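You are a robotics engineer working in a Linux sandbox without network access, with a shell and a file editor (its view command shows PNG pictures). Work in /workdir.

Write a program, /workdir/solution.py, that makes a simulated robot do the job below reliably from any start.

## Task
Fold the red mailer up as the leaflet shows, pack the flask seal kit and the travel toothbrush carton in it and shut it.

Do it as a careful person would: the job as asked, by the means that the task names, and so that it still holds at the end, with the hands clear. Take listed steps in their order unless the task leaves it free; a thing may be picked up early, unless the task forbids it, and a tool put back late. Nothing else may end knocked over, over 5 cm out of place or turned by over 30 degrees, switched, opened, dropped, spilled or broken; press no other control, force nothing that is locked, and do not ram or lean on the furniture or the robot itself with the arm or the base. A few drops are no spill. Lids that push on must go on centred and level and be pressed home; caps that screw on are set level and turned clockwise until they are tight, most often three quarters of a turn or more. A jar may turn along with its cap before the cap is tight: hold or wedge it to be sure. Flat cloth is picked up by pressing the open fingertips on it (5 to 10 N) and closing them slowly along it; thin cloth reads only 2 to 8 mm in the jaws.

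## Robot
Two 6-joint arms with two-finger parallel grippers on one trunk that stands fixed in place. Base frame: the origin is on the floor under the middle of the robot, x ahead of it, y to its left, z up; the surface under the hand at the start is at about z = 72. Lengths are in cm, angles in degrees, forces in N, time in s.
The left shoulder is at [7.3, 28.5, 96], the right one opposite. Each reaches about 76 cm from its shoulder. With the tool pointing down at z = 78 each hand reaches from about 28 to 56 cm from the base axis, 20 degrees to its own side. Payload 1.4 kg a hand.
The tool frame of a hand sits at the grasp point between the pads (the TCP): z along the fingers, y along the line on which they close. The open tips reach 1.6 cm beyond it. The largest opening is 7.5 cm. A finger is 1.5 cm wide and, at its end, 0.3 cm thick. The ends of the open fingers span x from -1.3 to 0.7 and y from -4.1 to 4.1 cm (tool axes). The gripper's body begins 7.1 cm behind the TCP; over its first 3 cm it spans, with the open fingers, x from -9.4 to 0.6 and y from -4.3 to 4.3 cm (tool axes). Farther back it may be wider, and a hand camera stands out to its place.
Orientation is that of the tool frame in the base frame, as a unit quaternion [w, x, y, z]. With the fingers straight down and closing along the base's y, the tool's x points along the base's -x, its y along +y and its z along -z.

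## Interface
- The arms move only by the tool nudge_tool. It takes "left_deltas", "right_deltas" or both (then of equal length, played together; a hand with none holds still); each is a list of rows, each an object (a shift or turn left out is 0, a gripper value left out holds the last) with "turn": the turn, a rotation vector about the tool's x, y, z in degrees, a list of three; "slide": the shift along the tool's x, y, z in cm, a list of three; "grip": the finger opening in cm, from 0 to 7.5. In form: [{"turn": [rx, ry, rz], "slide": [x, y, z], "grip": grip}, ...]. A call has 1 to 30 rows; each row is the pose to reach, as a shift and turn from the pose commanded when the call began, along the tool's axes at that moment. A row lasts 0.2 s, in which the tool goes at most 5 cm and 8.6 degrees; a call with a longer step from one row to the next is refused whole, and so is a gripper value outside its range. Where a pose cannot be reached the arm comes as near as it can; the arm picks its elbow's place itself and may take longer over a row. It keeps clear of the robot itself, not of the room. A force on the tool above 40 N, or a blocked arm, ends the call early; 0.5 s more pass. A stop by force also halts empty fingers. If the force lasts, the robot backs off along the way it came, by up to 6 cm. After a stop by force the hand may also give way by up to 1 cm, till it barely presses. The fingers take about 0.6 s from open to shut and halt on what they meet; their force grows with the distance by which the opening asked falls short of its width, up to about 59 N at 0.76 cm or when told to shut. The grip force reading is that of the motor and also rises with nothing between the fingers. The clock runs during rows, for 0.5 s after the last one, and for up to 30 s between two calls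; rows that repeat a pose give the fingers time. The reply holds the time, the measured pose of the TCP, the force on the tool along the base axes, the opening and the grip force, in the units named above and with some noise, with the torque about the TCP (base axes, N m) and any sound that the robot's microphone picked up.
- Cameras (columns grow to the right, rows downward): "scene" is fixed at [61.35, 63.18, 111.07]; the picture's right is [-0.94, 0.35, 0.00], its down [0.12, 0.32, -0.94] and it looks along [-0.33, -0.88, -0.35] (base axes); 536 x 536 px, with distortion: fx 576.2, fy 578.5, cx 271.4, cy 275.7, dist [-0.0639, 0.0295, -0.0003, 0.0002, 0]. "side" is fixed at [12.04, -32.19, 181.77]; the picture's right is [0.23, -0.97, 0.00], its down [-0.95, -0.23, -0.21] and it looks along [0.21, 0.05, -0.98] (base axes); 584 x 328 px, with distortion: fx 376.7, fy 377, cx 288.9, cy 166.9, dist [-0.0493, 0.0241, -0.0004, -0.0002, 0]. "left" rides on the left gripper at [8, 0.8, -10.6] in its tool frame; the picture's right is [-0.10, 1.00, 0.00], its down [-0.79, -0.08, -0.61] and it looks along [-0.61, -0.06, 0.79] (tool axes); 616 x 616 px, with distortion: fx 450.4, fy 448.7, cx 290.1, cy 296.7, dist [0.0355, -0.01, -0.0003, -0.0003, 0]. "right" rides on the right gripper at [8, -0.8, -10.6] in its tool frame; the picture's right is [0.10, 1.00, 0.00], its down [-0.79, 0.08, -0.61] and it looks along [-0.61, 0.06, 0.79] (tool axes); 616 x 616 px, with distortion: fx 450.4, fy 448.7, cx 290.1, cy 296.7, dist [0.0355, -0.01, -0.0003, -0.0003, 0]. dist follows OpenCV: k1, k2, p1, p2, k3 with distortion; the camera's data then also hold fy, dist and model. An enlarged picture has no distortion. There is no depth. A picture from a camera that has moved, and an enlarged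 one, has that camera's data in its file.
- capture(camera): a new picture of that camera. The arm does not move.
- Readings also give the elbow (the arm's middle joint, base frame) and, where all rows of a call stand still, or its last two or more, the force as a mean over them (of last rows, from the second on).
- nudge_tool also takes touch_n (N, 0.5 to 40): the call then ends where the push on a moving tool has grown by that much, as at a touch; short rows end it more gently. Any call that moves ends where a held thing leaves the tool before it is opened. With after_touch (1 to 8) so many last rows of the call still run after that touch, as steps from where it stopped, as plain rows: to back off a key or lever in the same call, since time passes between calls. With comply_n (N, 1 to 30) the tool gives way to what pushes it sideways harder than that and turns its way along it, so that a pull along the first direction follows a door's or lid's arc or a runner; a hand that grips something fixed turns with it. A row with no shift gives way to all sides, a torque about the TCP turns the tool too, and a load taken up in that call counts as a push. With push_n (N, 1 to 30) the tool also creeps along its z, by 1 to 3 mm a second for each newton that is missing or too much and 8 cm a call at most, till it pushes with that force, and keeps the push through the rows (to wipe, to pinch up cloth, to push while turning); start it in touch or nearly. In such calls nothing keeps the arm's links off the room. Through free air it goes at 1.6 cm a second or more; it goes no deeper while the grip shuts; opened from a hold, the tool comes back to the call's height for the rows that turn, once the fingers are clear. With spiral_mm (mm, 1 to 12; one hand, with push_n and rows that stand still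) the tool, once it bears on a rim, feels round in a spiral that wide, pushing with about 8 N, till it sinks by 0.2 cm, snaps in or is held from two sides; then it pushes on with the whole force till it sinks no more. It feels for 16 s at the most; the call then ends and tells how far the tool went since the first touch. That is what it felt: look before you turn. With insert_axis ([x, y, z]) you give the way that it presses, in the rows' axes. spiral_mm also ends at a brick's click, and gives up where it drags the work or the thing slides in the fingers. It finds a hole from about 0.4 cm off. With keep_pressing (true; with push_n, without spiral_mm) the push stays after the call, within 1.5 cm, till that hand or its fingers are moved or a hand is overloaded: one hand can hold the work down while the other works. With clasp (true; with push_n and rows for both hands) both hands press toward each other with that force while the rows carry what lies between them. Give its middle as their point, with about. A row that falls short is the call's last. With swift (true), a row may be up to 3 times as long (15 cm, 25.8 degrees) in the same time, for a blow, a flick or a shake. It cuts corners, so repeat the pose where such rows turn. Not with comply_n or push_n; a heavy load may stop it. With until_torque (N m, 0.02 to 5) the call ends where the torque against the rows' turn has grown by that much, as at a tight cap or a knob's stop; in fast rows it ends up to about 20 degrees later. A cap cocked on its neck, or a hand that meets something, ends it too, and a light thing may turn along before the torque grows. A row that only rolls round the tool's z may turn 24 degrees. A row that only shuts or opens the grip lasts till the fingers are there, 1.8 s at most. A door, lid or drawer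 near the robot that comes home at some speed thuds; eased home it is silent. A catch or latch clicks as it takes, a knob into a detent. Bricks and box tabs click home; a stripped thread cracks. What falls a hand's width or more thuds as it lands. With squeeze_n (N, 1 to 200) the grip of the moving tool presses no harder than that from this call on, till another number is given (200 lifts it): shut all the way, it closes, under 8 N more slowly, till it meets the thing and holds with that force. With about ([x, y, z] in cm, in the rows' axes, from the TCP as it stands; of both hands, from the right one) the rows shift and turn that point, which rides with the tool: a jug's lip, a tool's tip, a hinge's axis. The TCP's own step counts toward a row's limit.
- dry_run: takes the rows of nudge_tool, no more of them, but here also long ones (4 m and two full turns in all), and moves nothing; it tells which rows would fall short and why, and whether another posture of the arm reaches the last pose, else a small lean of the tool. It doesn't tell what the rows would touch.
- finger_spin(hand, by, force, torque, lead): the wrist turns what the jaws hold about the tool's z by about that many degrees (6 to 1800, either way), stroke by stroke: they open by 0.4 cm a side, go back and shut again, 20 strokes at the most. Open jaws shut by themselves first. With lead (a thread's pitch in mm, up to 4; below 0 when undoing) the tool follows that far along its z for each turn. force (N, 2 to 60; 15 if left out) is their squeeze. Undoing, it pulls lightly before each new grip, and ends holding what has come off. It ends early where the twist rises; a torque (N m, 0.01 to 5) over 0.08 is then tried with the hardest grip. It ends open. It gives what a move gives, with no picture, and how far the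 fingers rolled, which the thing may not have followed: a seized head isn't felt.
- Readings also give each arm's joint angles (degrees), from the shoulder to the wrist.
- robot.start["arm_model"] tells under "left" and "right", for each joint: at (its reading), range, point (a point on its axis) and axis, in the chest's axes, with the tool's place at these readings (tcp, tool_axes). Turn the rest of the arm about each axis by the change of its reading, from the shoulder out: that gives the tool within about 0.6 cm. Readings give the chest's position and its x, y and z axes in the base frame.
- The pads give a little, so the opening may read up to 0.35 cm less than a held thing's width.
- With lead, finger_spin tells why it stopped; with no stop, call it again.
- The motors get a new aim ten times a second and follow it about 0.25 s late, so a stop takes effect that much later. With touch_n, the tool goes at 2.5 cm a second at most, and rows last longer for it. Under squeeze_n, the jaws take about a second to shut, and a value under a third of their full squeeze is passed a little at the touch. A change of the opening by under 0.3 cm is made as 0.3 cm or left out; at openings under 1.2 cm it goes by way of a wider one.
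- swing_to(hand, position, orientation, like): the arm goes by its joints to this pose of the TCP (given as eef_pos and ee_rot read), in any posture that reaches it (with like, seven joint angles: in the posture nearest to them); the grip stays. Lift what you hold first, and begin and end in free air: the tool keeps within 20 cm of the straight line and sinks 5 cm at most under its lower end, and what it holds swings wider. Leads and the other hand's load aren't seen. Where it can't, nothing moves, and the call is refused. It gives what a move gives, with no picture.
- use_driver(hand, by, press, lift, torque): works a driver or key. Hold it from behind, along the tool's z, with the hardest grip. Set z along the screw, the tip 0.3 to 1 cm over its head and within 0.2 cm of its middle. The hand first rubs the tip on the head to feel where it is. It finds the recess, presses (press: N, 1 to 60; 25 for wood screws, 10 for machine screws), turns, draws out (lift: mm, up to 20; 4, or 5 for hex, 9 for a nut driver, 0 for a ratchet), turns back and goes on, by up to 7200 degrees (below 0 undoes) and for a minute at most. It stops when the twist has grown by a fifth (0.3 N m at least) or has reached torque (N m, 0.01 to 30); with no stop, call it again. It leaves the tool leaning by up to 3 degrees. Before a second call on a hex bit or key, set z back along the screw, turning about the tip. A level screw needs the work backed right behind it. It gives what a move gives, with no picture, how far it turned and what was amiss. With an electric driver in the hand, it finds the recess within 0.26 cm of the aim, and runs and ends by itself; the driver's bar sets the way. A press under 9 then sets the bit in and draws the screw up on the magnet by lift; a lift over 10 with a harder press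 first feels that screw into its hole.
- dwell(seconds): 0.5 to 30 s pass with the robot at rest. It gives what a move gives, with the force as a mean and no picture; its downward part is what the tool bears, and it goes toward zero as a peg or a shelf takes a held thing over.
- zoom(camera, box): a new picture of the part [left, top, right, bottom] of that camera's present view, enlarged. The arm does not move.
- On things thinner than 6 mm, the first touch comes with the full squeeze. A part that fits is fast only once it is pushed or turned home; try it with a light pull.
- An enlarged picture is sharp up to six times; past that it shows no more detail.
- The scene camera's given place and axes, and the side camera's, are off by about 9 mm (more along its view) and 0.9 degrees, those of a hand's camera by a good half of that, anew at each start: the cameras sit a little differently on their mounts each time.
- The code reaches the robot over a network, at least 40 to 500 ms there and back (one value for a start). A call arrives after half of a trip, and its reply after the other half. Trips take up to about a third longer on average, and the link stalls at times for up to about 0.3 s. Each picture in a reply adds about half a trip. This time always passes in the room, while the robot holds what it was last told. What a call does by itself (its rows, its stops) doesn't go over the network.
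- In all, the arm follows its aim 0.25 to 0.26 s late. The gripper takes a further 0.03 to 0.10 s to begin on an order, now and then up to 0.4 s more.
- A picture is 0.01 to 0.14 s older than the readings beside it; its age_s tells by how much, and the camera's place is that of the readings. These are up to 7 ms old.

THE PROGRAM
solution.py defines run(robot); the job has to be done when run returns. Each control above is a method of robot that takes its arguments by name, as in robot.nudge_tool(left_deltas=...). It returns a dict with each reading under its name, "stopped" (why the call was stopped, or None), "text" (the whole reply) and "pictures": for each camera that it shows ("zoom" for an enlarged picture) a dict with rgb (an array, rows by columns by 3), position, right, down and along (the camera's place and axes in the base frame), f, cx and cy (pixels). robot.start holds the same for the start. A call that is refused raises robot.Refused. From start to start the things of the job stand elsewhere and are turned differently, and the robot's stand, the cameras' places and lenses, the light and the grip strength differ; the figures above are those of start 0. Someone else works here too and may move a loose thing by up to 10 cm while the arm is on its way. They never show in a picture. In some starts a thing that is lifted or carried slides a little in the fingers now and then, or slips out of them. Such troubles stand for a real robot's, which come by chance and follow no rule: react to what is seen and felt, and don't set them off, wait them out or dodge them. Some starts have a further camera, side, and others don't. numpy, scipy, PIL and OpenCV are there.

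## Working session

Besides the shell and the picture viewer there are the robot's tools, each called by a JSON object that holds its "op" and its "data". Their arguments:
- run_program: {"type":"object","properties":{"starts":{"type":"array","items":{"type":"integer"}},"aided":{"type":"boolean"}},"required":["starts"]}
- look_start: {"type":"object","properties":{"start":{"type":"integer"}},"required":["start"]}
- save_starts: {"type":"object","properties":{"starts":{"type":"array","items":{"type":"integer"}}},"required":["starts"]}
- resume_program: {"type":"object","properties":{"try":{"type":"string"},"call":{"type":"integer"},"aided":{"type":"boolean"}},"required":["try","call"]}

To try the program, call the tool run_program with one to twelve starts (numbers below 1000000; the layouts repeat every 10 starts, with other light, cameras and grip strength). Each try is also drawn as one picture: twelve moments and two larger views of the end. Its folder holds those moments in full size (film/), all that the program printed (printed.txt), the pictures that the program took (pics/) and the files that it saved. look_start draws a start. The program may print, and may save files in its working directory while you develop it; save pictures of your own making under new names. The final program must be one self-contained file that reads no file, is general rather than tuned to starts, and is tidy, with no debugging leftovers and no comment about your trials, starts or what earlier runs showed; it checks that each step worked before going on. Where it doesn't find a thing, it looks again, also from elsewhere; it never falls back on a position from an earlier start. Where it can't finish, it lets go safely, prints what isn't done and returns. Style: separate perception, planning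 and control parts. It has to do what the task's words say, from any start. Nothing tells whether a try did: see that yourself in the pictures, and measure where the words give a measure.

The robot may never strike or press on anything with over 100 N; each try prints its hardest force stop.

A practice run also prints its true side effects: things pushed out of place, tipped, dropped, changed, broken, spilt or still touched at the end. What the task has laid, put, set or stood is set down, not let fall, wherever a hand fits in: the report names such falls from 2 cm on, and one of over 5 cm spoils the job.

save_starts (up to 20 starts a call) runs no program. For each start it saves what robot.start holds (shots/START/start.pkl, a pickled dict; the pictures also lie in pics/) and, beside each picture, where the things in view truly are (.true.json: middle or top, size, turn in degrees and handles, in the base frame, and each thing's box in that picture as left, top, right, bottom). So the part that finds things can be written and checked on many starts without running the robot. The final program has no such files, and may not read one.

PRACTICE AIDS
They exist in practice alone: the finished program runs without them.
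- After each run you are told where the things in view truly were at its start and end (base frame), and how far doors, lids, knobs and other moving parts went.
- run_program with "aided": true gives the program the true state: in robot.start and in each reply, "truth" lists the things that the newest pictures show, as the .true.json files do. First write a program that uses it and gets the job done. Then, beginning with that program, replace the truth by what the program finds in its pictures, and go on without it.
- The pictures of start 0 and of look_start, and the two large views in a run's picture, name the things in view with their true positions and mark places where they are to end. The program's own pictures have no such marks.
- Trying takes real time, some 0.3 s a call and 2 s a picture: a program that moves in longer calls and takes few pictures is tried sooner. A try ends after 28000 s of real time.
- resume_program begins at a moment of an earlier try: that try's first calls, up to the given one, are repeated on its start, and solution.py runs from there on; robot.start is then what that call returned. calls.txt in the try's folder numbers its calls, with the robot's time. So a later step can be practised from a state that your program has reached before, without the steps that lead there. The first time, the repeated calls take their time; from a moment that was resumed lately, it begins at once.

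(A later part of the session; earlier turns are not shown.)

```bash
cd /workdir; ls; ls runs | tail -15; wc -l src/*.py; sed -n '/^RIDE/,$p' src/j_job.py
```

```text
__pycache__
dev
mont.py
pics
runs
shots
solution.py
src
start0
summ.py
084_start15
084_start16
084_start17
084_start18
084_start19
085_start20
085_start21
085_start22
085_start23
085_start24
085_start25
085_start26
085_start27
085_start28
085_start29
   119 src/a_geom.py
   211 src/b_robot.py
   105 src/c_box.py
   430 src/d_see.py
   114 src/e_plan.py
   186 src/f_rig.py
   299 src/g_moves.py
   124 src/h_look.py
   141 src/i_skills.py
   479 src/j_job.py
  2208 total
RIDE = {-12: (0, 1.9), 0: (9, 2.0), 12: (15, 2.2), 24: (16, 2.6), 36: (12, 3.0), 47: (5, 3.0)}


class Job:
    """The steps of the leaflet; each is looked over, and done again if need be."""

    def __init__(self, robot):
        self.room = Room()
        self.rig = Rig(robot, self.room)
        self.eyes = Lookout(self.rig)

    @property
    def box(self):
        return self.room.mailer

    def expect(self, **angles):
        self.room.mailer = self.box.bent(**angles)

    def until(self, done, action, tries=3, **doubts):
        """Do something, then look, until it is done; `doubts` name the creases that it may leave anywhere."""
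        reason = 'it would not stay'
        for attempt in range(tries):
            if done():
                return
            try:
                action(attempt)
            except Trouble as trouble:
                reason = str(trouble)
                back_off(self.rig)
            self.eyes.mailer(**doubts)
        if not done():
            raise Trouble(reason)

    def steps(self):
        return [('finding the things', self.eyes.survey), ('making room', self.make_room),
                ('raising the front and back walls', self.raise_walls), ('folding the ears in', self.fold_ears),
                ('rolling the side walls over', self.roll_sides), ('packing', self.pack),
                ('bending the wings and the tuck flap', self.bend_lid), ('shutting the lid', self.shut)]

    # --- carrying the two articles ---

    def _carry(self, article, goals, height):
        """Take an article to one of its goals, coming down on it from that height."""
        rig, room = self.rig, self.room
        item = room.items[article]
        arm, grasp, goal = plan_carry(room.without(article), rig.arms, item, goals)
        rig.park(rig.other(arm))
        lead = hover(rig, arm, item, grasp)
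        if not self.eyes.still_there(arm, article):
            rig.move(arm, shifted(arm.aim, 3 * UP))
            raise Trouble('the %s has been moved' % article.name)
        held = pick_up(rig, arm, item, grasp, lead)
        del room.items[article]
        try:
            kept = set_down(rig, arm, goal @ held, height)
        except Trouble:
            set_down(rig, arm, item.pose @ held, 0.7)
            raise
        if not kept:
            raise Trouble('the %s has slipped out of the fingers' % article.name)
        return Item(goal, item.size)

    def _put_aside(self, article, _):
        places = parking_places(self.room.without(article), self.room.items[article])
        self.room.items[article] = self._carry(article, places, 0.7)

    def make_room(self):
        for article in (KIT, CARTON):
            self.until(lambda: is_aside(self.eyes.item(article), self.box), partial(self._put_aside, article), 5)

    # --- moving the mailer ---

    def _at(self, station):
        x, y, yaw = station.place
        return (np.abs([self.box.x - x, self.box.y - y, wrap(self.box.yaw - yaw)]) < station.slack).all()

    def _drag(self, _):
        rig = self.rig
        way, strokes = plan_drag(self.room, rig.arms, SIDEWAYS.place)

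        def outside(arm, box, T, out, up):
            return clear_of(strokes[arm][0], box, T, out, up)

        for arm in rig.arms:
            rig.park(arm)
        for arm, (_, poses) in strokes.items():
            arm.point = TIP
            rig.go(arm, outside(arm, way[0], poses[0], 1.5, 3), 0.0)
        rig.play({arm: [outside(arm, way[0], poses[0], 1.5, 0.5),
                        Step(outside(arm, way[0], poses[0], 1.5, 0), None, -1.5 * UP)]
                  for arm, (_, poses) in strokes.items()}, hold=1, speed=6)
        paths = {}
        for arm, (_, poses) in strokes.items():
            points = apply(poses, TIP)
            ahead = unit(np.gradient(points, axis=0) * (1, 1, 0) + 1e-6)
            ahead[0] = 0
            across = unit(apply(strokes[rig.other(arm)][1], TIP) - points)
            paths[arm] = [Step(T, None, push) for T, push in zip(poses, 2 * across + 1.5 * ahead - UP)]
        rig.play(paths, speed=6, hold=2)
        self.room.mailer = way[-1]
        rig.play({arm: [shifted(arm.aim, (apply(arm.aim, TIP) - apply(arm.pose, TIP)) * (1, 1, 0))]
                  for arm in strokes}, speed=4, hold=2)
        rig.play({arm: [Step(outside(arm, way[-1], arm.pose, 1.1, 0), None, (0, 0, 0)),
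                        outside(arm, way[-1], arm.pose, 1.6, 4)] for arm in strokes})

    def _turn(self, station, _):
        rig = self.rig
        arm, grasp, poses = plan_turn(self.room, rig.arms, station.place)
        rig.park(rig.other(arm))
        grip_card(rig, arm, poses[0] @ grasp, 14)
        held = inv(poses[0]) @ arm.aim
        rig.move(arm, *shifted(poses @ held, 0.4 * UP), speed=8, turn=24)
        rig.settle(arm, poses[-1] @ held, 0.2, 1)
        self.room.mailer = self.box.at(*poses[-1][:2, 3], bearing(*poses[-1][:2, 0]))
        release_card(rig, arm)

    def bring_to(self, station):
        self.until(lambda: self._at(station), partial(self._turn, station), 4)

    # --- leaflet 2: front and back walls ---

    def _loosen(self, attempt):
        """Give both creases enough of a set for a fingertip to get under the front wall and under the lid."""
        rig, worker, holder = self.rig, self.rig.left, self.rig.right
        flank = Flank(self.box, 1)
        front = Crease(flank, (2.7, -5.15), (0, -1), 0)
        rig.park(worker)
        hold_down(rig, holder, flank, (10, 30, 0), (0, 8.5, CARD))
        if self.box.angles['back'] < 7:
            pry(rig, worker, Crease(flank, (0, 5.15), (0, -1), 0), 15.8, 44 + 6 * attempt)
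        self.expect(base=10, back=10)
        scoop(rig, worker, front, 6.3, 0.2)
        let_go(rig, holder)
        hold_down(rig, holder, flank, (10, 35, 0), (2.7, 1.0, CARD))
        self.expect(front=25)
        sweep(rig, worker, front, 5.2, FRONT_LEANS, 15, 58)
        spring_back(rig, worker, front, 5.2, FRONT_LEANS, 58)
        let_go(rig, holder)

    def _raise_back(self, attempt):
        rig, worker, holder = self.rig, self.rig.right, self.rig.left
        rig.park(worker)
        hold_down(rig, holder, Flank(self.box, 1), (0, -55, 0), (0, -2, CARD), 7 * sind(self.box.angles['base']))
        self.expect(base=0)
        crease, worker.point = Crease(Flank(self.eyes.mailer(worker, back=4), 1), (0, 5.15), (0, 1), 0), TIP
        rig.go(worker, crease.rest(55, 26, 2), 0.0)
        lead = rig.settle(worker, crease.rest(55, 23, 0.5), 0.2, 1)
        rig.move(worker, *[shifted(crease.rest(55, r, w), lead) for r, w in ((21.5, 0.4), (19, 0.7))], speed=5, hold=1)
        way = ((15, 19), (30, 18.5), (43, 18), (55, 17), (63, 15), (68, 13), (72, 9), (72, 6.3))
        rig.move(worker, *[Step(crease.behind(55, a, r), None, 25 / r * crease.radial(a + 90)) for a, r in way], speed=8)
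        self.expect(back=86, back_earL=-14, back_earR=-14)
        crease_wall(rig, worker, crease, 5.6, BACK_LEANS, 72)
        let_go(rig, holder, 5)

    def _raise_front(self, attempt):
        rig, worker, holder = self.rig, self.rig.left, self.rig.right
        rig.park(worker)
        hold_down(rig, holder, Flank(self.box, 1), (24, 6, 92), (10.7, 2.8, CARD))
        crease = Crease(Flank(self.eyes.mailer(worker), 1), (8.0, -5.15), (0, -1), -8, -4)
        scoop(rig, worker, crease, 6.3, 0.4)
        self.expect(front=86, front_earL=-14, front_earR=-14)
        crease_wall(rig, worker, crease, 5.2, FRONT_LEANS, 15)
        let_go(rig, holder, 1)

    def raise_walls(self):
        def bent(name):
            return self.box.angles[name]

        self.until(lambda: self._at(SIDEWAYS), self._drag, 5)
        self.until(lambda: bent('back') > 4 and bent('front') > 12, self._loosen, base=8, back=8, front=12)
        self.until(lambda: bent('back') > 70, self._raise_back, base=2, back=10, back_earL=6, back_earR=6)
        self.until(lambda: bent('front') > 70, self._raise_front, front=10, front_earL=6, front_earR=6)

    # --- leaflet 3: ears ---

    def _fold_ear(self, side, wall, attempt):
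        rig, worker, holder = self.rig, self.rig.on_side(side), self.rig.on_side(-side)
        rig.park(worker)
        hold_down(rig, holder, Flank(self.box, -side), (25, -25, -90), (3, 0.2 if wall == 'back' else -1.7, CARD))
        box = self.eyes.mailer(worker)
        flank = Flank(box, side)
        ear = wall + '_ear' + flank.letter
        start = min(box.angles[ear] - 5 * attempt, 60)

        def at(angle, force, off):
            leaning = np.interp(angle, (95, 140), (86, 66)) if force else box.angles[wall]
            leaning = np.interp(angle - start, (0, 15), (box.angles[wall], leaning))
            return pushing(box.bent(**{ear: angle, wall: leaning}), ear, (12.7 * side, 9.3 if wall == 'back' else -9.3),
                           flank.axes(*between(angle, EAR_POSTURES[wall])), force, off)

        fold_in(rig, worker, flank, at, start, 146 if wall == 'back' else 137, 2.4)
        self.expect(**{ear: 83, wall: 65})
        let_go(rig, holder, 6)

    def fold_ears(self):
        for side, letter in ((1, 'R'), (-1, 'L')):
            for wall in ('back', 'front'):
                ear = wall + '_ear' + letter
                self.bring_to(FACING)
                self.until(lambda: self.box.angles[ear] > 65, partial(self._fold_ear, side, wall), **{ear: 12, wall: 10})

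    # --- leaflet 4 and 5: side walls ---

    def _hold_front(self, holder):
        """Grip the front wall; returns a function for the holder's step that leans the wall and presses it down."""
        box = self.box
        grasp = wall_grasp(self.room, -4.6 * holder.side, -35 * holder.side, 90 + 90 * holder.side)
        grip_card(self.rig, holder, box.pose @ grasp, 30)
        held = inv(box.frames()['front']) @ holder.aim
        return lambda lean, force: Step(box.bent(front=lean).frames()['front'] @ held, None, -force * UP)

    def _right_back_wall(self, arm):
        """Push the back wall upright by a wing of the lid: its ear would be in the way of the side wall's top."""
        box, flank = self.box, Flank(self.box, -arm.side)

        def at(angle, force=0.0, off=0.0):
            return pushing(box.bent(back=angle), 'wing' + flank.letter, (11.5 * flank.side, 16.8),
                           flank.axes(60, -15, -160), force, off)

        start, arm.point = box.angles['back'] - 2, TIP
        self.rig.go(arm, shifted(at(start, 0, 1.2).pose, flank.vector(4, 0, 1)), 0.0)
        self.rig.move(arm, at(start, 0, 1.2), *[at(a, 1) for a in np.linspace(start, 94, 4)], speed=7, hold=2)
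        self.rig.move(arm, at(79), shifted(at(79).pose, flank.vector(5, 0, 1)))
        self.expect(back=87)

    def _rolling(self, side, angle, force=1.0, off=0.0):
        """The fingertip's step behind the inner wall when a straight side panel has been rolled by that angle."""
        flank, curl = Flank(self.box, side), max(angle - 90, 0)
        outer, top, inner = flank.side_wall
        box = self.box.bent(**{outer: min(angle, 90), top: 0.6 * curl, inner: 0.4 * curl})
        R, opening = flank.axes(*between(angle, SIDE_POSTURES)), np.interp(angle, (125, 170), (0, 7.4))
        step = pushing(box, inner, (20.2 * side, -2.2), R, np.interp(angle, (80, 100), (1.5, 3.3)), off, opening,
                       pad_point(R, opening, flank.vector(-1, 0, 0)))
        drag = np.interp(angle, (90, 130), (0, 1.5)) * side * box.frames()[inner][:3, 0]
        return step._replace(push=force * (step.push + drag))

    def _raising(self, side, angle, force=1.0, off=0.0):
        """The step of the open jaws round a curled side panel whose outer wall has been raised by that angle."""
        flank = Flank(self.box, side)
        lean, opening = between(angle, {25: (52, 7.4), 55: (45, 7.4), 90: (24, 5.8)})
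        R, outer = flank.axes(lean, -18, -90), flank.side_wall[0]
        return pushing(self.box.bent(**{outer: angle}), outer, (14.6 * side, -2.2), R, 3 * force, off, opening,
                       pad_point(R, opening, flank.vector(1, 0, 0)))

    def _lift_side(self, side, holding):
        """Tip the mailer so that a fingertip gets under the side panel, and bend that until it stays off the table."""
        rig, worker, holder = self.rig, self.rig.on_side(side), self.rig.on_side(-side)
        flank, worker.point = Flank(self.box, side), TIP
        crease = Crease(flank, (9.84, -2.2), (1, 0), -90, -10)
        rig.go(worker, crease.rest(50, 15.5, 2), 0.0)
        lead = rig.settle(worker, crease.rest(50, 14.8, 0.5), 0.2, 1)
        tipped = shifted(turn_about(flank.point(-23, 0, 0), flank.vector(0, -side, 0), 3), 0.6 * UP)
        rig.move(holder, holding(84, 0), tipped @ holding(82, 0).pose, speed=5, hold=2)
        rig.move(worker, *[shifted(crease.rest(50, r, 0.3), lead) for r in (13.5, 10.6)], speed=5, hold=1)
        rig.move(holder, holding(84, 3), holding(87, 12), speed=5, hold=2)
        rig.move(worker, *[self._rolling(side, a) for a in (15, 28, 41, 54)], speed=7, hold=2)
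        rig.wait(4)
        rig.move(worker, *[self._rolling(side, a, 0) for a in (37, 26, 17)], speed=7)
        rig.move(worker, shifted(worker.aim, flank.vector(5, 0, 0.5)))
        self.expect(**{flank.side_wall[0]: 23})

    def _roll_over(self, side):
        """Roll the side wall over the ears, then pinch it and stroke it down, which draws the tab into its slot."""
        rig, worker, flank = self.rig, self.rig.on_side(side), Flank(self.box, side)
        outer, top, inner = flank.side_wall
        start, curled = self.box.angles[outer], self.box.angles[top] + self.box.angles[inner] > 50
        lead, end = (self._raising, 90) if curled else (self._rolling, 175)

        def over(u, height, opening, force):
            return Step(flank.tip((0, -20, -90), (u, -2.2, height)), opening, -force * UP)

        first, worker.point, clicks = lead(side, start, 0, 0.8), TIP, rig.clicks
        rig.go(worker, shifted(first.pose, flank.vector(4, 0, 2)), first.grip)
        rig.move(worker, first, *[lead(side, a) for a in np.linspace(start, end, 26)], speed=6, hold=2)
        rig.move(worker, over(8.2, 4.8, 5.2, 3) if curled else over(9.65, 5, 7.4, 3), speed=5, hold=1)
        rig.wait(15)
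        rig.move(worker, over(9.0, 3.5, 4.6, 3) if curled else over(9.65, 3.5, 6, 3), over(9.65, 2, 3.6, 3),
                 speed=5, hold=1)
        if worker.miss() > 1.3:
            raise Trouble('the inner wall has slipped from under the finger')
        self.expect(**{outer: 90, top: 75, inner: 103, 'front_ear' + flank.letter: 89, 'back_ear' + flank.letter: 89})
        for _ in range(3):
            rig.move(worker, over(9.5, 3.2, 1.5, 0), hold=1)
            rig.pinch(worker, 20)
            if not 2.5 * CARD < worker.opening < 5 * CARD:
                raise Trouble('the fingers have not closed round the side wall')
            rig.move(worker, over(9.5, 2.8, None, 18), over(9.5, 2.2, None, 26), hold=1, speed=3)
            rig.release(worker, worker.opening + 0.7)
            if rig.clicks > clicks:
                break
        rig.move(worker, over(9.5, 2.5, 3.0, 0), hold=2)
        rig.move(worker, over(9.5, 8.5, None, 0))

    def _press_home(self, side, along, force):
        rig, worker = self.rig, self.rig.on_side(side)
        T, worker.point = Flank(self.box, side).tip((5, -8, 0), (9.3, along, 6.7)), TIP
        rig.go(worker, shifted(T, 2 * UP), 0.0)
        lead = rig.settle(worker, shifted(T, 0.7 * UP), 0.15, 2)
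        rig.move(worker, Step(shifted(T, lead), None, -force * UP), hold=2)
        let_go(rig, worker, 2)

    def _is_rolled(self, side):
        return self.box.angles[Flank(self.box, side).side_wall[0]] > 80

    def _roll_side(self, side, attempt):
        rig, worker, holder = self.rig, self.rig.on_side(side), self.rig.on_side(-side)
        (outer, top, inner), clicks = Flank(self.box, side).side_wall, rig.clicks
        rig.park(worker)
        holding = self._hold_front(holder)
        rig.move(holder, holding(self.box.angles['front'], 6), holding(87, 12), speed=5, hold=2)
        self.expect(front=87)
        if self.box.angles[outer] < 14:
            self._lift_side(side, holding)
            if self.eyes.mailer(worker, **{outer: 8}).angles[outer] < 14:
                raise Trouble('the side panel has not come off the table')
        if not self._is_rolled(side):
            if not self._is_rolled(-side):
                self._right_back_wall(worker)
            self._roll_over(side)
            self.eyes.mailer(worker, **{outer: 4, top: 4, inner: 8})
            if not self._is_rolled(side):
                raise Trouble('the side wall has sprung open')
        if rig.clicks == clicks and not self._is_rolled(-side):
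            self._right_back_wall(worker)
        self._press_home(side, (-0.5, 0.5, -1.5)[attempt % 3], 14 if rig.clicks > clicks else 21)
        self.expect(front=88, back=88, **{top: 92, inner: 87})
        release_card(rig, holder)

    def roll_sides(self):
        for side, letter in ((-1, 'L'), (1, 'R')):
            self.bring_to(FACING)
            clicks = self.rig.clicks
            self.until(lambda: self.rig.clicks > clicks and self._is_rolled(side), partial(self._roll_side, side), 4,
                       **{'outer' + letter: 4, 'inner' + letter: 8, 'front': 4, 'back': 4})

    # --- packing ---

    def _put_in(self, article, yaws, _):
        item, floor = self.eyes.item(article), CARD + sum(self.room.packed.values())
        self._carry(article, [self.box.pose @ pose(rot(UP, yaw), (0, v, floor + item.size[2] / 2))
                              for v in (0.1, -0.4) for yaw in yaws], 7.3 - floor)

    def pack(self):
        for article, yaws in ((KIT, (90, -90)), (CARTON, (0, 180))):
            self.bring_to(FACING)
            self.until(lambda: article not in self.room.items and self.eyes.shows_inside(article),
                       partial(self._put_in, article, yaws), 6)
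            self.room.packed[article] = article.size[2]

    # --- leaflet 6: wings and tuck flap ---

    def _fold_wing(self, side, attempt):
        rig, worker, holder = self.rig, self.rig.on_side(side), self.rig.on_side(-side)
        rig.park(worker)
        rig.move(holder, self._hold_front(holder)(self.box.angles['front'], 12), hold=1)
        box, flank = self.box, Flank(self.box, side)
        wing = 'wing' + flank.letter

        def at(angle, force, off):
            return pushing(box.bent(**{wing: angle, 'lid': box.angles['lid'] + 5 * cosd(angle) * (force > 0)}), wing,
                           (12.5 * side, 16.8), flank.axes(*between(angle, WING_POSTURES)), force, off)

        fold_in(rig, worker, flank, at, max(box.angles[wing] - 10, 0), 148 + 6 * attempt, 3.4)
        self.expect(**{wing: 88})
        release_card(rig, holder)

    def _bend_flap(self, _):
        """Take the flap by its faces and turn it over; the lid is pushed back meanwhile, to spare the wrist."""
        rig, worker, holder = self.rig, self.rig.left, self.rig.right
        rig.park(worker)
        rig.move(holder, self._hold_front(holder)(self.box.angles['front'], 15), hold=1)
        box = self.box
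        grip_card(rig, worker, box.pose @ face_grasp(box, 'flap', (-3, 23.6), -40, 180), 40)
        held = inv(box.frames()['flap']) @ worker.aim

        def at(flap, lid, force):
            frames = box.bent(flap=flap, lid=lid).frames()
            return Step(frames['flap'] @ held, None, -force * frames['lid'][:3, 2])

        rig.move(worker, *[at(box.angles['flap'] + s * (118 - box.angles['flap']), -37 * s, 4.5 * s)
                           for s in np.linspace(0, 1, 5)[1:]], speed=5, hold=3)
        rig.wait(10)
        rig.move(worker, at(100, -29, 2), at(75, -18, 0), at(66, -13, 0), speed=5, hold=2)
        self.expect(flap=65, lid=-14)
        release_card(rig, worker)
        release_card(rig, holder)

    def bend_lid(self):
        for side, wing in ((1, 'wingR'), (-1, 'wingL')):
            self.bring_to(FACING)
            self.until(lambda: self.box.angles[wing] > 80, partial(self._fold_wing, side), lid=3, **{wing: 10})
        self.bring_to(FACING)
        self.until(lambda: self.box.angles['flap'] > 48, self._bend_flap, lid=8, flap=12)

    # --- leaflet 7: lid ---

    def _over_lid(self, pitch):
        """The left hand's axes for work on the lid, with the wrist leant toward the mailer's front by that angle."""
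        flank = Flank(self.box, -1)
        return rot(flank.vector(-1, 0, 0), pitch) @ flank.axes(27, 0, 0)

    def _riding(self, lid, flap, opening, force):
        """The step in which the fingertips bear on the lid and on its flap, either side of their crease."""
        R = self._over_lid(max(lid + flap / 2 - 90, -15))
        return Step(astride(self.box.bent(flap=flap, lid=lid), R, opening, 0), opening, -force * UP)

    def _pressing(self, lid, pitch=3, opening=6.8, force=4.0, off=0.0):
        """The step in which the farther finger presses on the lid."""
        R = self._over_lid(pitch)
        T = against(self.box.bent(lid=lid), 'lid', (0, 17), R, opening, pad_point(R, opening, self.box.pose[:3, 1]))
        return Step(shifted(T, off * UP), opening, -force * UP)

    def _tuck_in(self, worker):
        """Lean the lid forward, pinch the flap against it, and lower the two until the flap's edge is inside."""
        rig, lid, flap = self.rig, self.box.angles['lid'], self.box.angles['flap']
        first = self._riding(lid, flap, between(lid, RIDE)[1], 0)
        rig.go(worker, shifted(first.pose, 3 * UP), first.grip)
        rig.settle(worker, shifted(first.pose, 0.6 * UP), 0.15, 1)
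        way = [(angle, flap + give, opening, 3) for angle, (give, opening) in RIDE.items() if angle > lid + 5]
        way += [(47, flap - 4, 5.2, 3), (47, flap - 3, min(7.4, 8.7 * cosd(flap / 2)), 3.5)]
        way += [(a, b, 8.7 * cosd(b / 2), 3.5) for a, b in ((47, 88), (47, 104), (47, 119), (57, 118), (67, 114))]
        lead = rig.track(worker, [self._riding(*point) for point in way], limit=1.2, speed=5)
        self.expect(lid=70, flap=107)
        rig.track(worker, [self._pressing(69, 22, 5.0), self._pressing(72, 12, 5.6)], 0.7 * lead, 1.2, speed=4)

    def _close(self, attempt):
        rig, worker = self.rig, self.rig.left
        rig.park(rig.right)
        worker.point = TIP
        if self.box.angles['lid'] < 56:
            self._tuck_in(worker)
        else:
            rig.go(worker, self._pressing(self.box.angles['lid'], off=2).pose, 6.8)
        rig.move(worker, self._pressing(max(78, self.box.angles['lid'])), self._pressing(90, force=6),
                 self._pressing(90, force=12 + 4 * attempt), speed=4, hold=2)
        rig.wait(5)
        rig.move(worker, self._pressing(90, force=0), self._pressing(90, force=0, off=6))
        self.expect(lid=91, flap=88, wingL=89, wingR=89)

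    def shut(self):
        self.bring_to(SLANTED)
        self.until(lambda: self.box.angles['lid'] > 85, self._close, 4, lid=15, flap=6)
        for arm in self.rig.arms:
            self.rig.park(arm)


def run(robot):
    job = Job(robot)
    steps = job.steps()
    for i, (_, step) in enumerate(steps):
        try:
            step()
        except Exception as trouble:
            back_off(job.rig)
            print('Stopped: %s. Not done: %s.' % (trouble, ', '.join(name for name, _ in steps[i:])))
            return
    print('The mailer is folded, packed and shut.')
```

```bash
cd /workdir; sed -n '/== _close/,$p' runs/085_start20/verbose.txt | cut -c1-220 | head -90
```

```text
== _close [] 0 call 557 t 1686.8
      561 l at [-0.0, 6.8, 17.8] aim [-0.0, 6.7, 18.0] F [5, 5, 2] o 1.87
      562 l at [0.1, 6.6, 18.0] aim [0.0, 6.7, 18.2] F [0, 2, -1] o 1.87
      563 l at [0.0, 4.9, 17.1] aim [0.0, 4.6, 16.9] F [3, 4, 5] o 1.87
      564 l at [-0.0, 4.8, 17.1] aim [-0.0, 4.3, 16.8] F [1, 2, 5] o 1.87
      565 l at [0.0, 2.7, 17.1] aim [-0.0, 2.1, 15.8] F [0, 2, 8] o 2.16
      566 l at [0.0, 2.4, 17.0] aim [-0.0, 1.9, 15.1] F [-2, 1, 10] o 2.16
      567 l at [-0.0, 2.4, 16.9] aim [-0.0, 2.1, 14.9] F [-5, -2, 11] o 2.16
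      568 l at [-0.1, -0.5, 16.1] aim [-0.0, 0.5, 13.8] F [-1, 0, 11] o 2.52
      569 l at [0.4, -0.6, 15.9] aim [0.0, 1.0, 13.8] F [-1, -3, 9] o 2.52
      570 l at [0.4, -0.4, 16.0] aim [-0.1, 1.4, 14.0] F [-2, -4, 8] o 2.52
      571 l at [0.4, -0.5, 14.4] aim [-0.2, 0.0, 12.8] F [-2, -1, 4] o 3.02
      572 l at [0.4, -0.7, 13.9] aim [-0.3, -0.3, 12.6] F [0, 0, 6] o 2.99
      573 l at [0.3, -0.7, 13.8] aim [-0.5, -0.3, 12.6] F [2, 1, 7] o 2.99
      574 l at [0.3, -2.0, 12.8] aim [-0.6, -1.7, 11.6] F [2, 1, 5] o 3.02
      575 l at [0.3, -2.0, 12.8] aim [-0.7, -1.7, 11.6] F [2, -1, 6] o 3.02
      576 l at [0.3, -2.1, 12.7] aim [-0.7, -1.8, 11.6] F [2, 1, 5] o 3.02
      577 l at [-0.1, -2.1, 11.7] aim [-0.8, -1.9, 11.2] F [-4, -3, 3] o 5.23
      578 l at [-0.1, -2.2, 11.8] aim [-0.7, -2.0, 11.4] F [-1, -1, 3] o 5.23
      579 l at [-0.1, -2.2, 11.8] aim [-0.6, -2.0, 11.7] F [0, 0, 2] o 5.23
      580 l at [-0.3, -2.1, 11.1] aim [-0.5, -2.2, 11.2] F [1, 1, 4] o 7.33
      581 l at [-0.3, -2.2, 11.2] aim [-0.3, -2.3, 11.5] F [-2, 0, 2] o 7.33
      582 l at [-0.3, -2.2, 11.1] aim [-0.1, -2.5, 11.7] F [-3, -1, 2] o 7.33
      583 l at [-0.4, -2.7, 10.3] aim [0.1, -2.1, 11.0] F [2, 0, 2] o 6.24
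      584 l at [-0.3, -2.4, 10.3] aim [0.4, -1.6, 11.1] F [-2, -1, 4] o 6.24
      585 l at [-0.2, -2.1, 10.4] aim [0.6, -1.2, 11.3] F [-2, -2, 2] o 6.24
      586 l at [0.0, -1.6, 10.2] aim [0.7, -0.7, 10.9] F [-2, -2, 1] o 5.36
      587 l at [0.1, -0.7, 10.1] aim [0.6, -0.2, 10.7] F [1, 0, 3] o 4.52
      588 l at [0.2, -1.1, 9.1] aim [0.5, -0.9, 9.5] F [-1, 1, 2] o 4.5
      589 l at [0.2, -1.2, 9.0] aim [0.4, -1.2, 9.4] F [2, 2, 2] o 4.5
      590 l at [0.1, -1.4, 9.0] aim [0.3, -1.4, 9.3] F [2, 1, 1] o 4.5
      591 l at [0.1, -1.8, 7.9] aim [0.2, -2.0, 8.0] F [1, 1, 4] o 4.6
      592 l at [0.1, -1.8, 7.8] aim [0.1, -2.1, 7.8] F [0, 0, 3] o 4.6
      593 l at [-0.0, -2.1, 7.9] aim [0.1, -2.3, 7.9] F [1, -1, 2] o 5.02
      594 l at [-0.0, -2.4, 8.0] aim [0.1, -2.8, 7.9] F [-1, 0, 3] o 5.62
      595 l at [-0.3, -3.2, 6.2] aim [0.0, -3.7, 6.7] F [2, 0, 12] o 6.81
      597 l at [-0.2, -3.4, 12.9] aim [0.0, -3.7, 12.7] F [-1, -1, -3] o 6.81
#601  box 40.7 -0.4 -60 err(-0.1 0.2 -0)  lid=88/92 flap=88/88  g(-0.3 -0.3 1.2 -90) p(0.1 -0.7 3.0 0)
DONE call 603 t 1787.9
```

```bash
cd /workdir; for s in 21 22 24; do echo "=== $s"; sed -n '/== _close/,$p' runs/085_start$s/verbose.txt | cut -c1-220 | awk '/== _close/{n++} n<2' | head -60; done
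```

```text
=== 21
== _close [] 0 call 508 t 1398.5
      512 l at [0.0, 6.0, 18.2] aim [0.0, 6.1, 18.2] F [2, 2, 1] o 1.9
      513 l at [0.1, 4.7, 17.3] aim [0.0, 4.6, 17.1] F [3, 2, 4] o 1.9
      514 l at [0.1, 2.5, 16.5] aim [-0.1, 2.5, 16.1] F [3, 3, 5] o 2.24
      515 l at [0.1, 2.5, 16.4] aim [-0.1, 2.5, 15.9] F [1, 2, 5] o 2.24
      516 l at [0.1, 0.6, 15.1] aim [-0.2, 0.6, 14.6] F [1, 2, 4] o 2.63
      517 l at [0.1, -1.0, 13.7] aim [-0.2, -0.8, 13.3] F [6, 4, 4] o 3.04
      518 l at [0.1, -2.1, 12.7] aim [-0.3, -1.8, 12.2] F [1, 1, 4] o 3.07
      519 l at [-0.0, -2.0, 12.0] aim [-0.4, -1.9, 11.7] F [-2, -2, 3] o 5.17
      520 l at [-0.1, -2.3, 11.3] aim [-0.3, -2.2, 11.3] F [2, 2, 3] o 7.36
      521 l at [-0.2, -2.2, 11.3] aim [-0.2, -2.3, 11.5] F [-2, -1, 3] o 7.36
      522 l at [-0.2, -2.3, 11.3] aim [-0.1, -2.4, 11.7] F [-2, -1, 2] o 7.38
      523 l at [-0.3, -2.6, 10.4] aim [0.0, -2.0, 10.9] F [1, 1, 2] o 6.29
      524 l at [-0.4, -2.4, 10.3] aim [0.2, -1.5, 11.0] F [-2, -3, 2] o 6.29
      525 l at [-0.2, -2.0, 10.3] aim [0.5, -1.1, 11.2] F [-2, -2, 2] o 6.29
      526 l at [-0.0, -1.4, 10.0] aim [0.6, -0.6, 10.9] F [2, 1, 1] o 5.28
      527 l at [0.0, -0.9, 10.0] aim [0.6, -0.2, 10.8] F [2, 1, 2] o 4.29
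      528 l at [0.0, -1.5, 8.8] aim [0.5, -0.8, 9.7] F [-1, 0, 2] o 4.29
      529 l at [0.1, -1.7, 7.6] aim [0.5, -1.2, 8.5] F [0, 0, 3] o 4.71
      530 l at [0.1, -1.9, 7.9] aim [0.3, -1.7, 8.5] F [0, 1, 0] o 5.02
      531 l at [0.0, -2.1, 8.2] aim [0.3, -2.3, 8.6] F [4, 1, 2] o 5.64
      532 l at [0.1, -2.4, 8.0] aim [0.2, -2.7, 8.4] F [1, 1, 3] o 5.64
      533 l at [-0.1, -2.8, 7.5] aim [-0.0, -3.6, 6.8] F [-5, -3, 19] o 6.84
      535 l at [0.0, -3.3, 12.7] aim [-0.0, -3.6, 12.8] F [6, 2, -2] o 6.84
#539  box 43.0 3.1 -78 err(-0.1 0.1 -1)  lid=50/48 flap=63/65  g(-0.1 -0.2 1.2 -89) p(2.1 -0.8 3.0 2)
=== 22
== _close [] 0 call 638 t 1868.5
      642 l at [-0.0, 6.1, 17.9] aim [0.0, 6.3, 18.1] F [-5, -6, -2] o 1.95
      643 l at [0.0, 6.4, 18.2] aim [0.0, 6.5, 18.3] F [-1, -2, 0] o 1.95
      644 l at [-0.0, 4.7, 17.2] aim [0.0, 4.4, 17.0] F [2, 4, 4] o 1.98
      645 l at [-0.0, 4.6, 17.2] aim [0.0, 4.2, 16.8] F [1, 3, 5] o 1.98
      646 l at [-0.0, 2.5, 17.1] aim [0.0, 2.0, 15.8] F [0, 2, 7] o 2.25
      647 l at [0.0, 1.9, 16.8] aim [0.0, 1.9, 15.1] F [-5, -2, 8] o 2.25
      648 l at [0.0, 2.0, 16.8] aim [0.0, 2.3, 14.9] F [-5, -2, 9] o 2.22
      649 l at [-0.0, -0.1, 16.3] aim [0.0, 0.7, 13.8] F [-2, -1, 11] o 2.58
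      650 l at [-0.1, -0.4, 16.1] aim [0.0, 0.9, 13.8] F [-4, -3, 10] o 2.58
      651 l at [-0.0, -0.6, 15.9] aim [0.0, 1.1, 13.9] F [-3, -3, 9] o 2.58
      652 l at [0.1, -1.1, 13.6] aim [0.0, -0.1, 12.7] F [5, 4, 6] o 3.03
      653 l at [0.1, -2.3, 12.2] aim [-0.1, -1.3, 11.6] F [2, 0, 6] o 3.03
      654 l at [0.1, -2.0, 12.4] aim [-0.1, -1.1, 11.8] F [-1, -2, 3] o 3.0
      655 l at [-0.0, -1.7, 11.7] aim [-0.1, -1.3, 11.5] F [-2, -1, 2] o 5.22
      656 l at [-0.0, -1.9, 11.7] aim [-0.1, -1.8, 11.8] F [3, 2, 2] o 5.22
      657 l at [-0.0, -2.0, 11.7] aim [-0.1, -2.0, 12.0] F [1, 1, 2] o 5.22
      658 l at [-0.2, -2.2, 11.4] aim [-0.1, -2.4, 11.6] F [1, 1, 3] o 7.41
      659 l at [-0.2, -2.7, 10.3] aim [0.0, -2.1, 10.8] F [7, 3, 0] o 6.24
      660 l at [-0.2, -2.4, 10.2] aim [0.2, -1.6, 10.9] F [-2, -2, 3] o 6.24
      661 l at [-0.2, -2.1, 10.3] aim [0.3, -1.3, 11.1] F [-2, -2, 3] o 6.24
      662 l at [-0.2, -1.6, 9.9] aim [0.5, -0.7, 10.8] F [5, 1, 2] o 5.34
      663 l at [-0.2, -1.6, 10.0] aim [0.5, -0.7, 10.9] F [-2, -2, 1] o 5.34
      664 l at [-0.0, -1.0, 9.9] aim [0.6, -0.3, 10.7] F [2, 0, 1] o 4.35
      665 l at [0.0, -1.4, 8.7] aim [0.6, -0.9, 9.6] F [-2, -1, 3] o 4.35
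      666 l at [0.1, -1.8, 7.5] aim [0.6, -1.4, 8.5] F [-3, 0, 2] o 4.77
      667 l at [0.0, -1.9, 7.6] aim [0.5, -1.6, 8.5] F [4, 1, -1] o 4.77
      668 l at [-0.1, -2.1, 7.9] aim [0.3, -1.9, 8.5] F [0, 0, 1] o 5.07
      669 l at [-0.0, -2.3, 8.0] aim [0.4, -2.5, 8.5] F [-1, 0, 2] o 5.58
      670 l at [0.0, -2.5, 8.0] aim [0.4, -2.8, 8.4] F [1, 1, 2] o 5.58
      671 l at [-0.2, -3.2, 6.8] aim [-0.0, -3.7, 6.7] F [-4, -1, 15] o 6.78
      673 l at [-0.1, -3.5, 12.6] aim [-0.0, -3.7, 12.7] F [0, 0, -2] o 6.78
#677  box 42.5 2.9 -75 err(-0.1 0.0 1)  lid=53/54 flap=57/58  g(0.0 -0.3 1.2 -88) p(0.2 -1.1 3.0 2)
=== 24
== _close [] 0 call 547 t 1675.7
      551 l at [-0.2, 6.3, 18.1] aim [-0.0, 6.6, 18.1] F [0, 0, 0] o 1.89
      552 l at [0.0, 6.7, 18.2] aim [0.2, 6.9, 18.1] F [0, 0, 0] o 1.89
      553 l at [-0.1, 4.8, 17.2] aim [-0.0, 4.5, 17.0] F [-5, -4, 2] o 1.89
      554 l at [-0.0, 4.6, 17.2] aim [0.0, 4.3, 16.8] F [0, 1, 4] o 1.91
      555 l at [-0.0, 2.2, 16.3] aim [0.1, 2.2, 15.8] F [1, 1, 4] o 2.23
      556 l at [-0.1, 2.5, 16.3] aim [0.1, 2.4, 15.6] F [3, 2, 5] o 2.23
      557 l at [-0.0, 0.6, 14.9] aim [0.1, 0.6, 14.3] F [7, 5, 6] o 2.58
      558 l at [0.1, -0.8, 13.9] aim [0.1, -0.8, 13.1] F [-3, -2, 5] o 2.99
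      559 l at [0.1, -2.5, 12.2] aim [0.1, -2.0, 11.8] F [0, 0, 4] o 2.99
      560 l at [0.0, -2.3, 12.3] aim [0.0, -1.6, 12.1] F [-2, -3, 3] o 2.97
      561 l at [0.1, -2.2, 12.4] aim [0.0, -1.4, 12.2] F [-1, -2, 3] o 2.97
      562 l at [-0.1, -1.8, 12.0] aim [-0.0, -1.5, 11.9] F [-2, -3, 2] o 5.17
      563 l at [-0.0, -2.1, 12.0] aim [0.0, -1.8, 12.0] F [3, 2, 4] o 5.17
      564 l at [-0.1, -2.1, 11.4] aim [0.0, -2.0, 11.4] F [3, 2, 3] o 7.38
      565 l at [-0.1, -2.2, 11.4] aim [0.1, -2.2, 11.5] F [0, 2, 4] o 7.38
      566 l at [-0.1, -2.5, 9.9] aim [0.2, -1.9, 10.6] F [2, 0, 2] o 6.28
      567 l at [-0.2, -2.3, 10.1] aim [0.3, -1.4, 11.0] F [-1, -1, 1] o 6.28
      568 l at [-0.1, -2.0, 10.4] aim [0.4, -1.2, 11.3] F [-2, -2, 1] o 6.28
      569 l at [-0.2, -1.6, 10.1] aim [0.5, -0.7, 11.0] F [1, 0, 1] o 5.38
      570 l at [-0.1, -1.0, 10.1] aim [0.5, -0.3, 10.8] F [1, 0, 2] o 4.39
      571 l at [-0.1, -1.4, 8.8] aim [0.6, -0.8, 9.6] F [-1, 0, 3] o 4.42
      572 l at [0.0, -1.8, 7.7] aim [0.6, -1.4, 8.5] F [0, 1, 3] o 4.71
      573 l at [-0.0, -2.0, 7.7] aim [0.4, -1.8, 8.4] F [3, 0, 1] o 5.04
      574 l at [0.0, -2.2, 8.0] aim [0.4, -2.4, 8.6] F [0, 0, 2] o 5.63
      575 l at [0.1, -2.4, 8.0] aim [0.4, -2.7, 8.6] F [6, 4, 0] o 5.63
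      576 l at [-0.1, -2.8, 7.8] aim [-0.0, -3.7, 6.7] F [-5, -2, 18] o 6.83
      578 l at [-0.1, -3.3, 12.7] aim [-0.0, -3.7, 12.7] F [-2, 0, -2] o 6.83
#582  box 42.9 3.3 -78 err(-0.1 0.1 0)  lid=51/53 flap=62/61  g(-0.1 -0.4 1.2 -88) p(2.1 -0.9 3.0 3)
```

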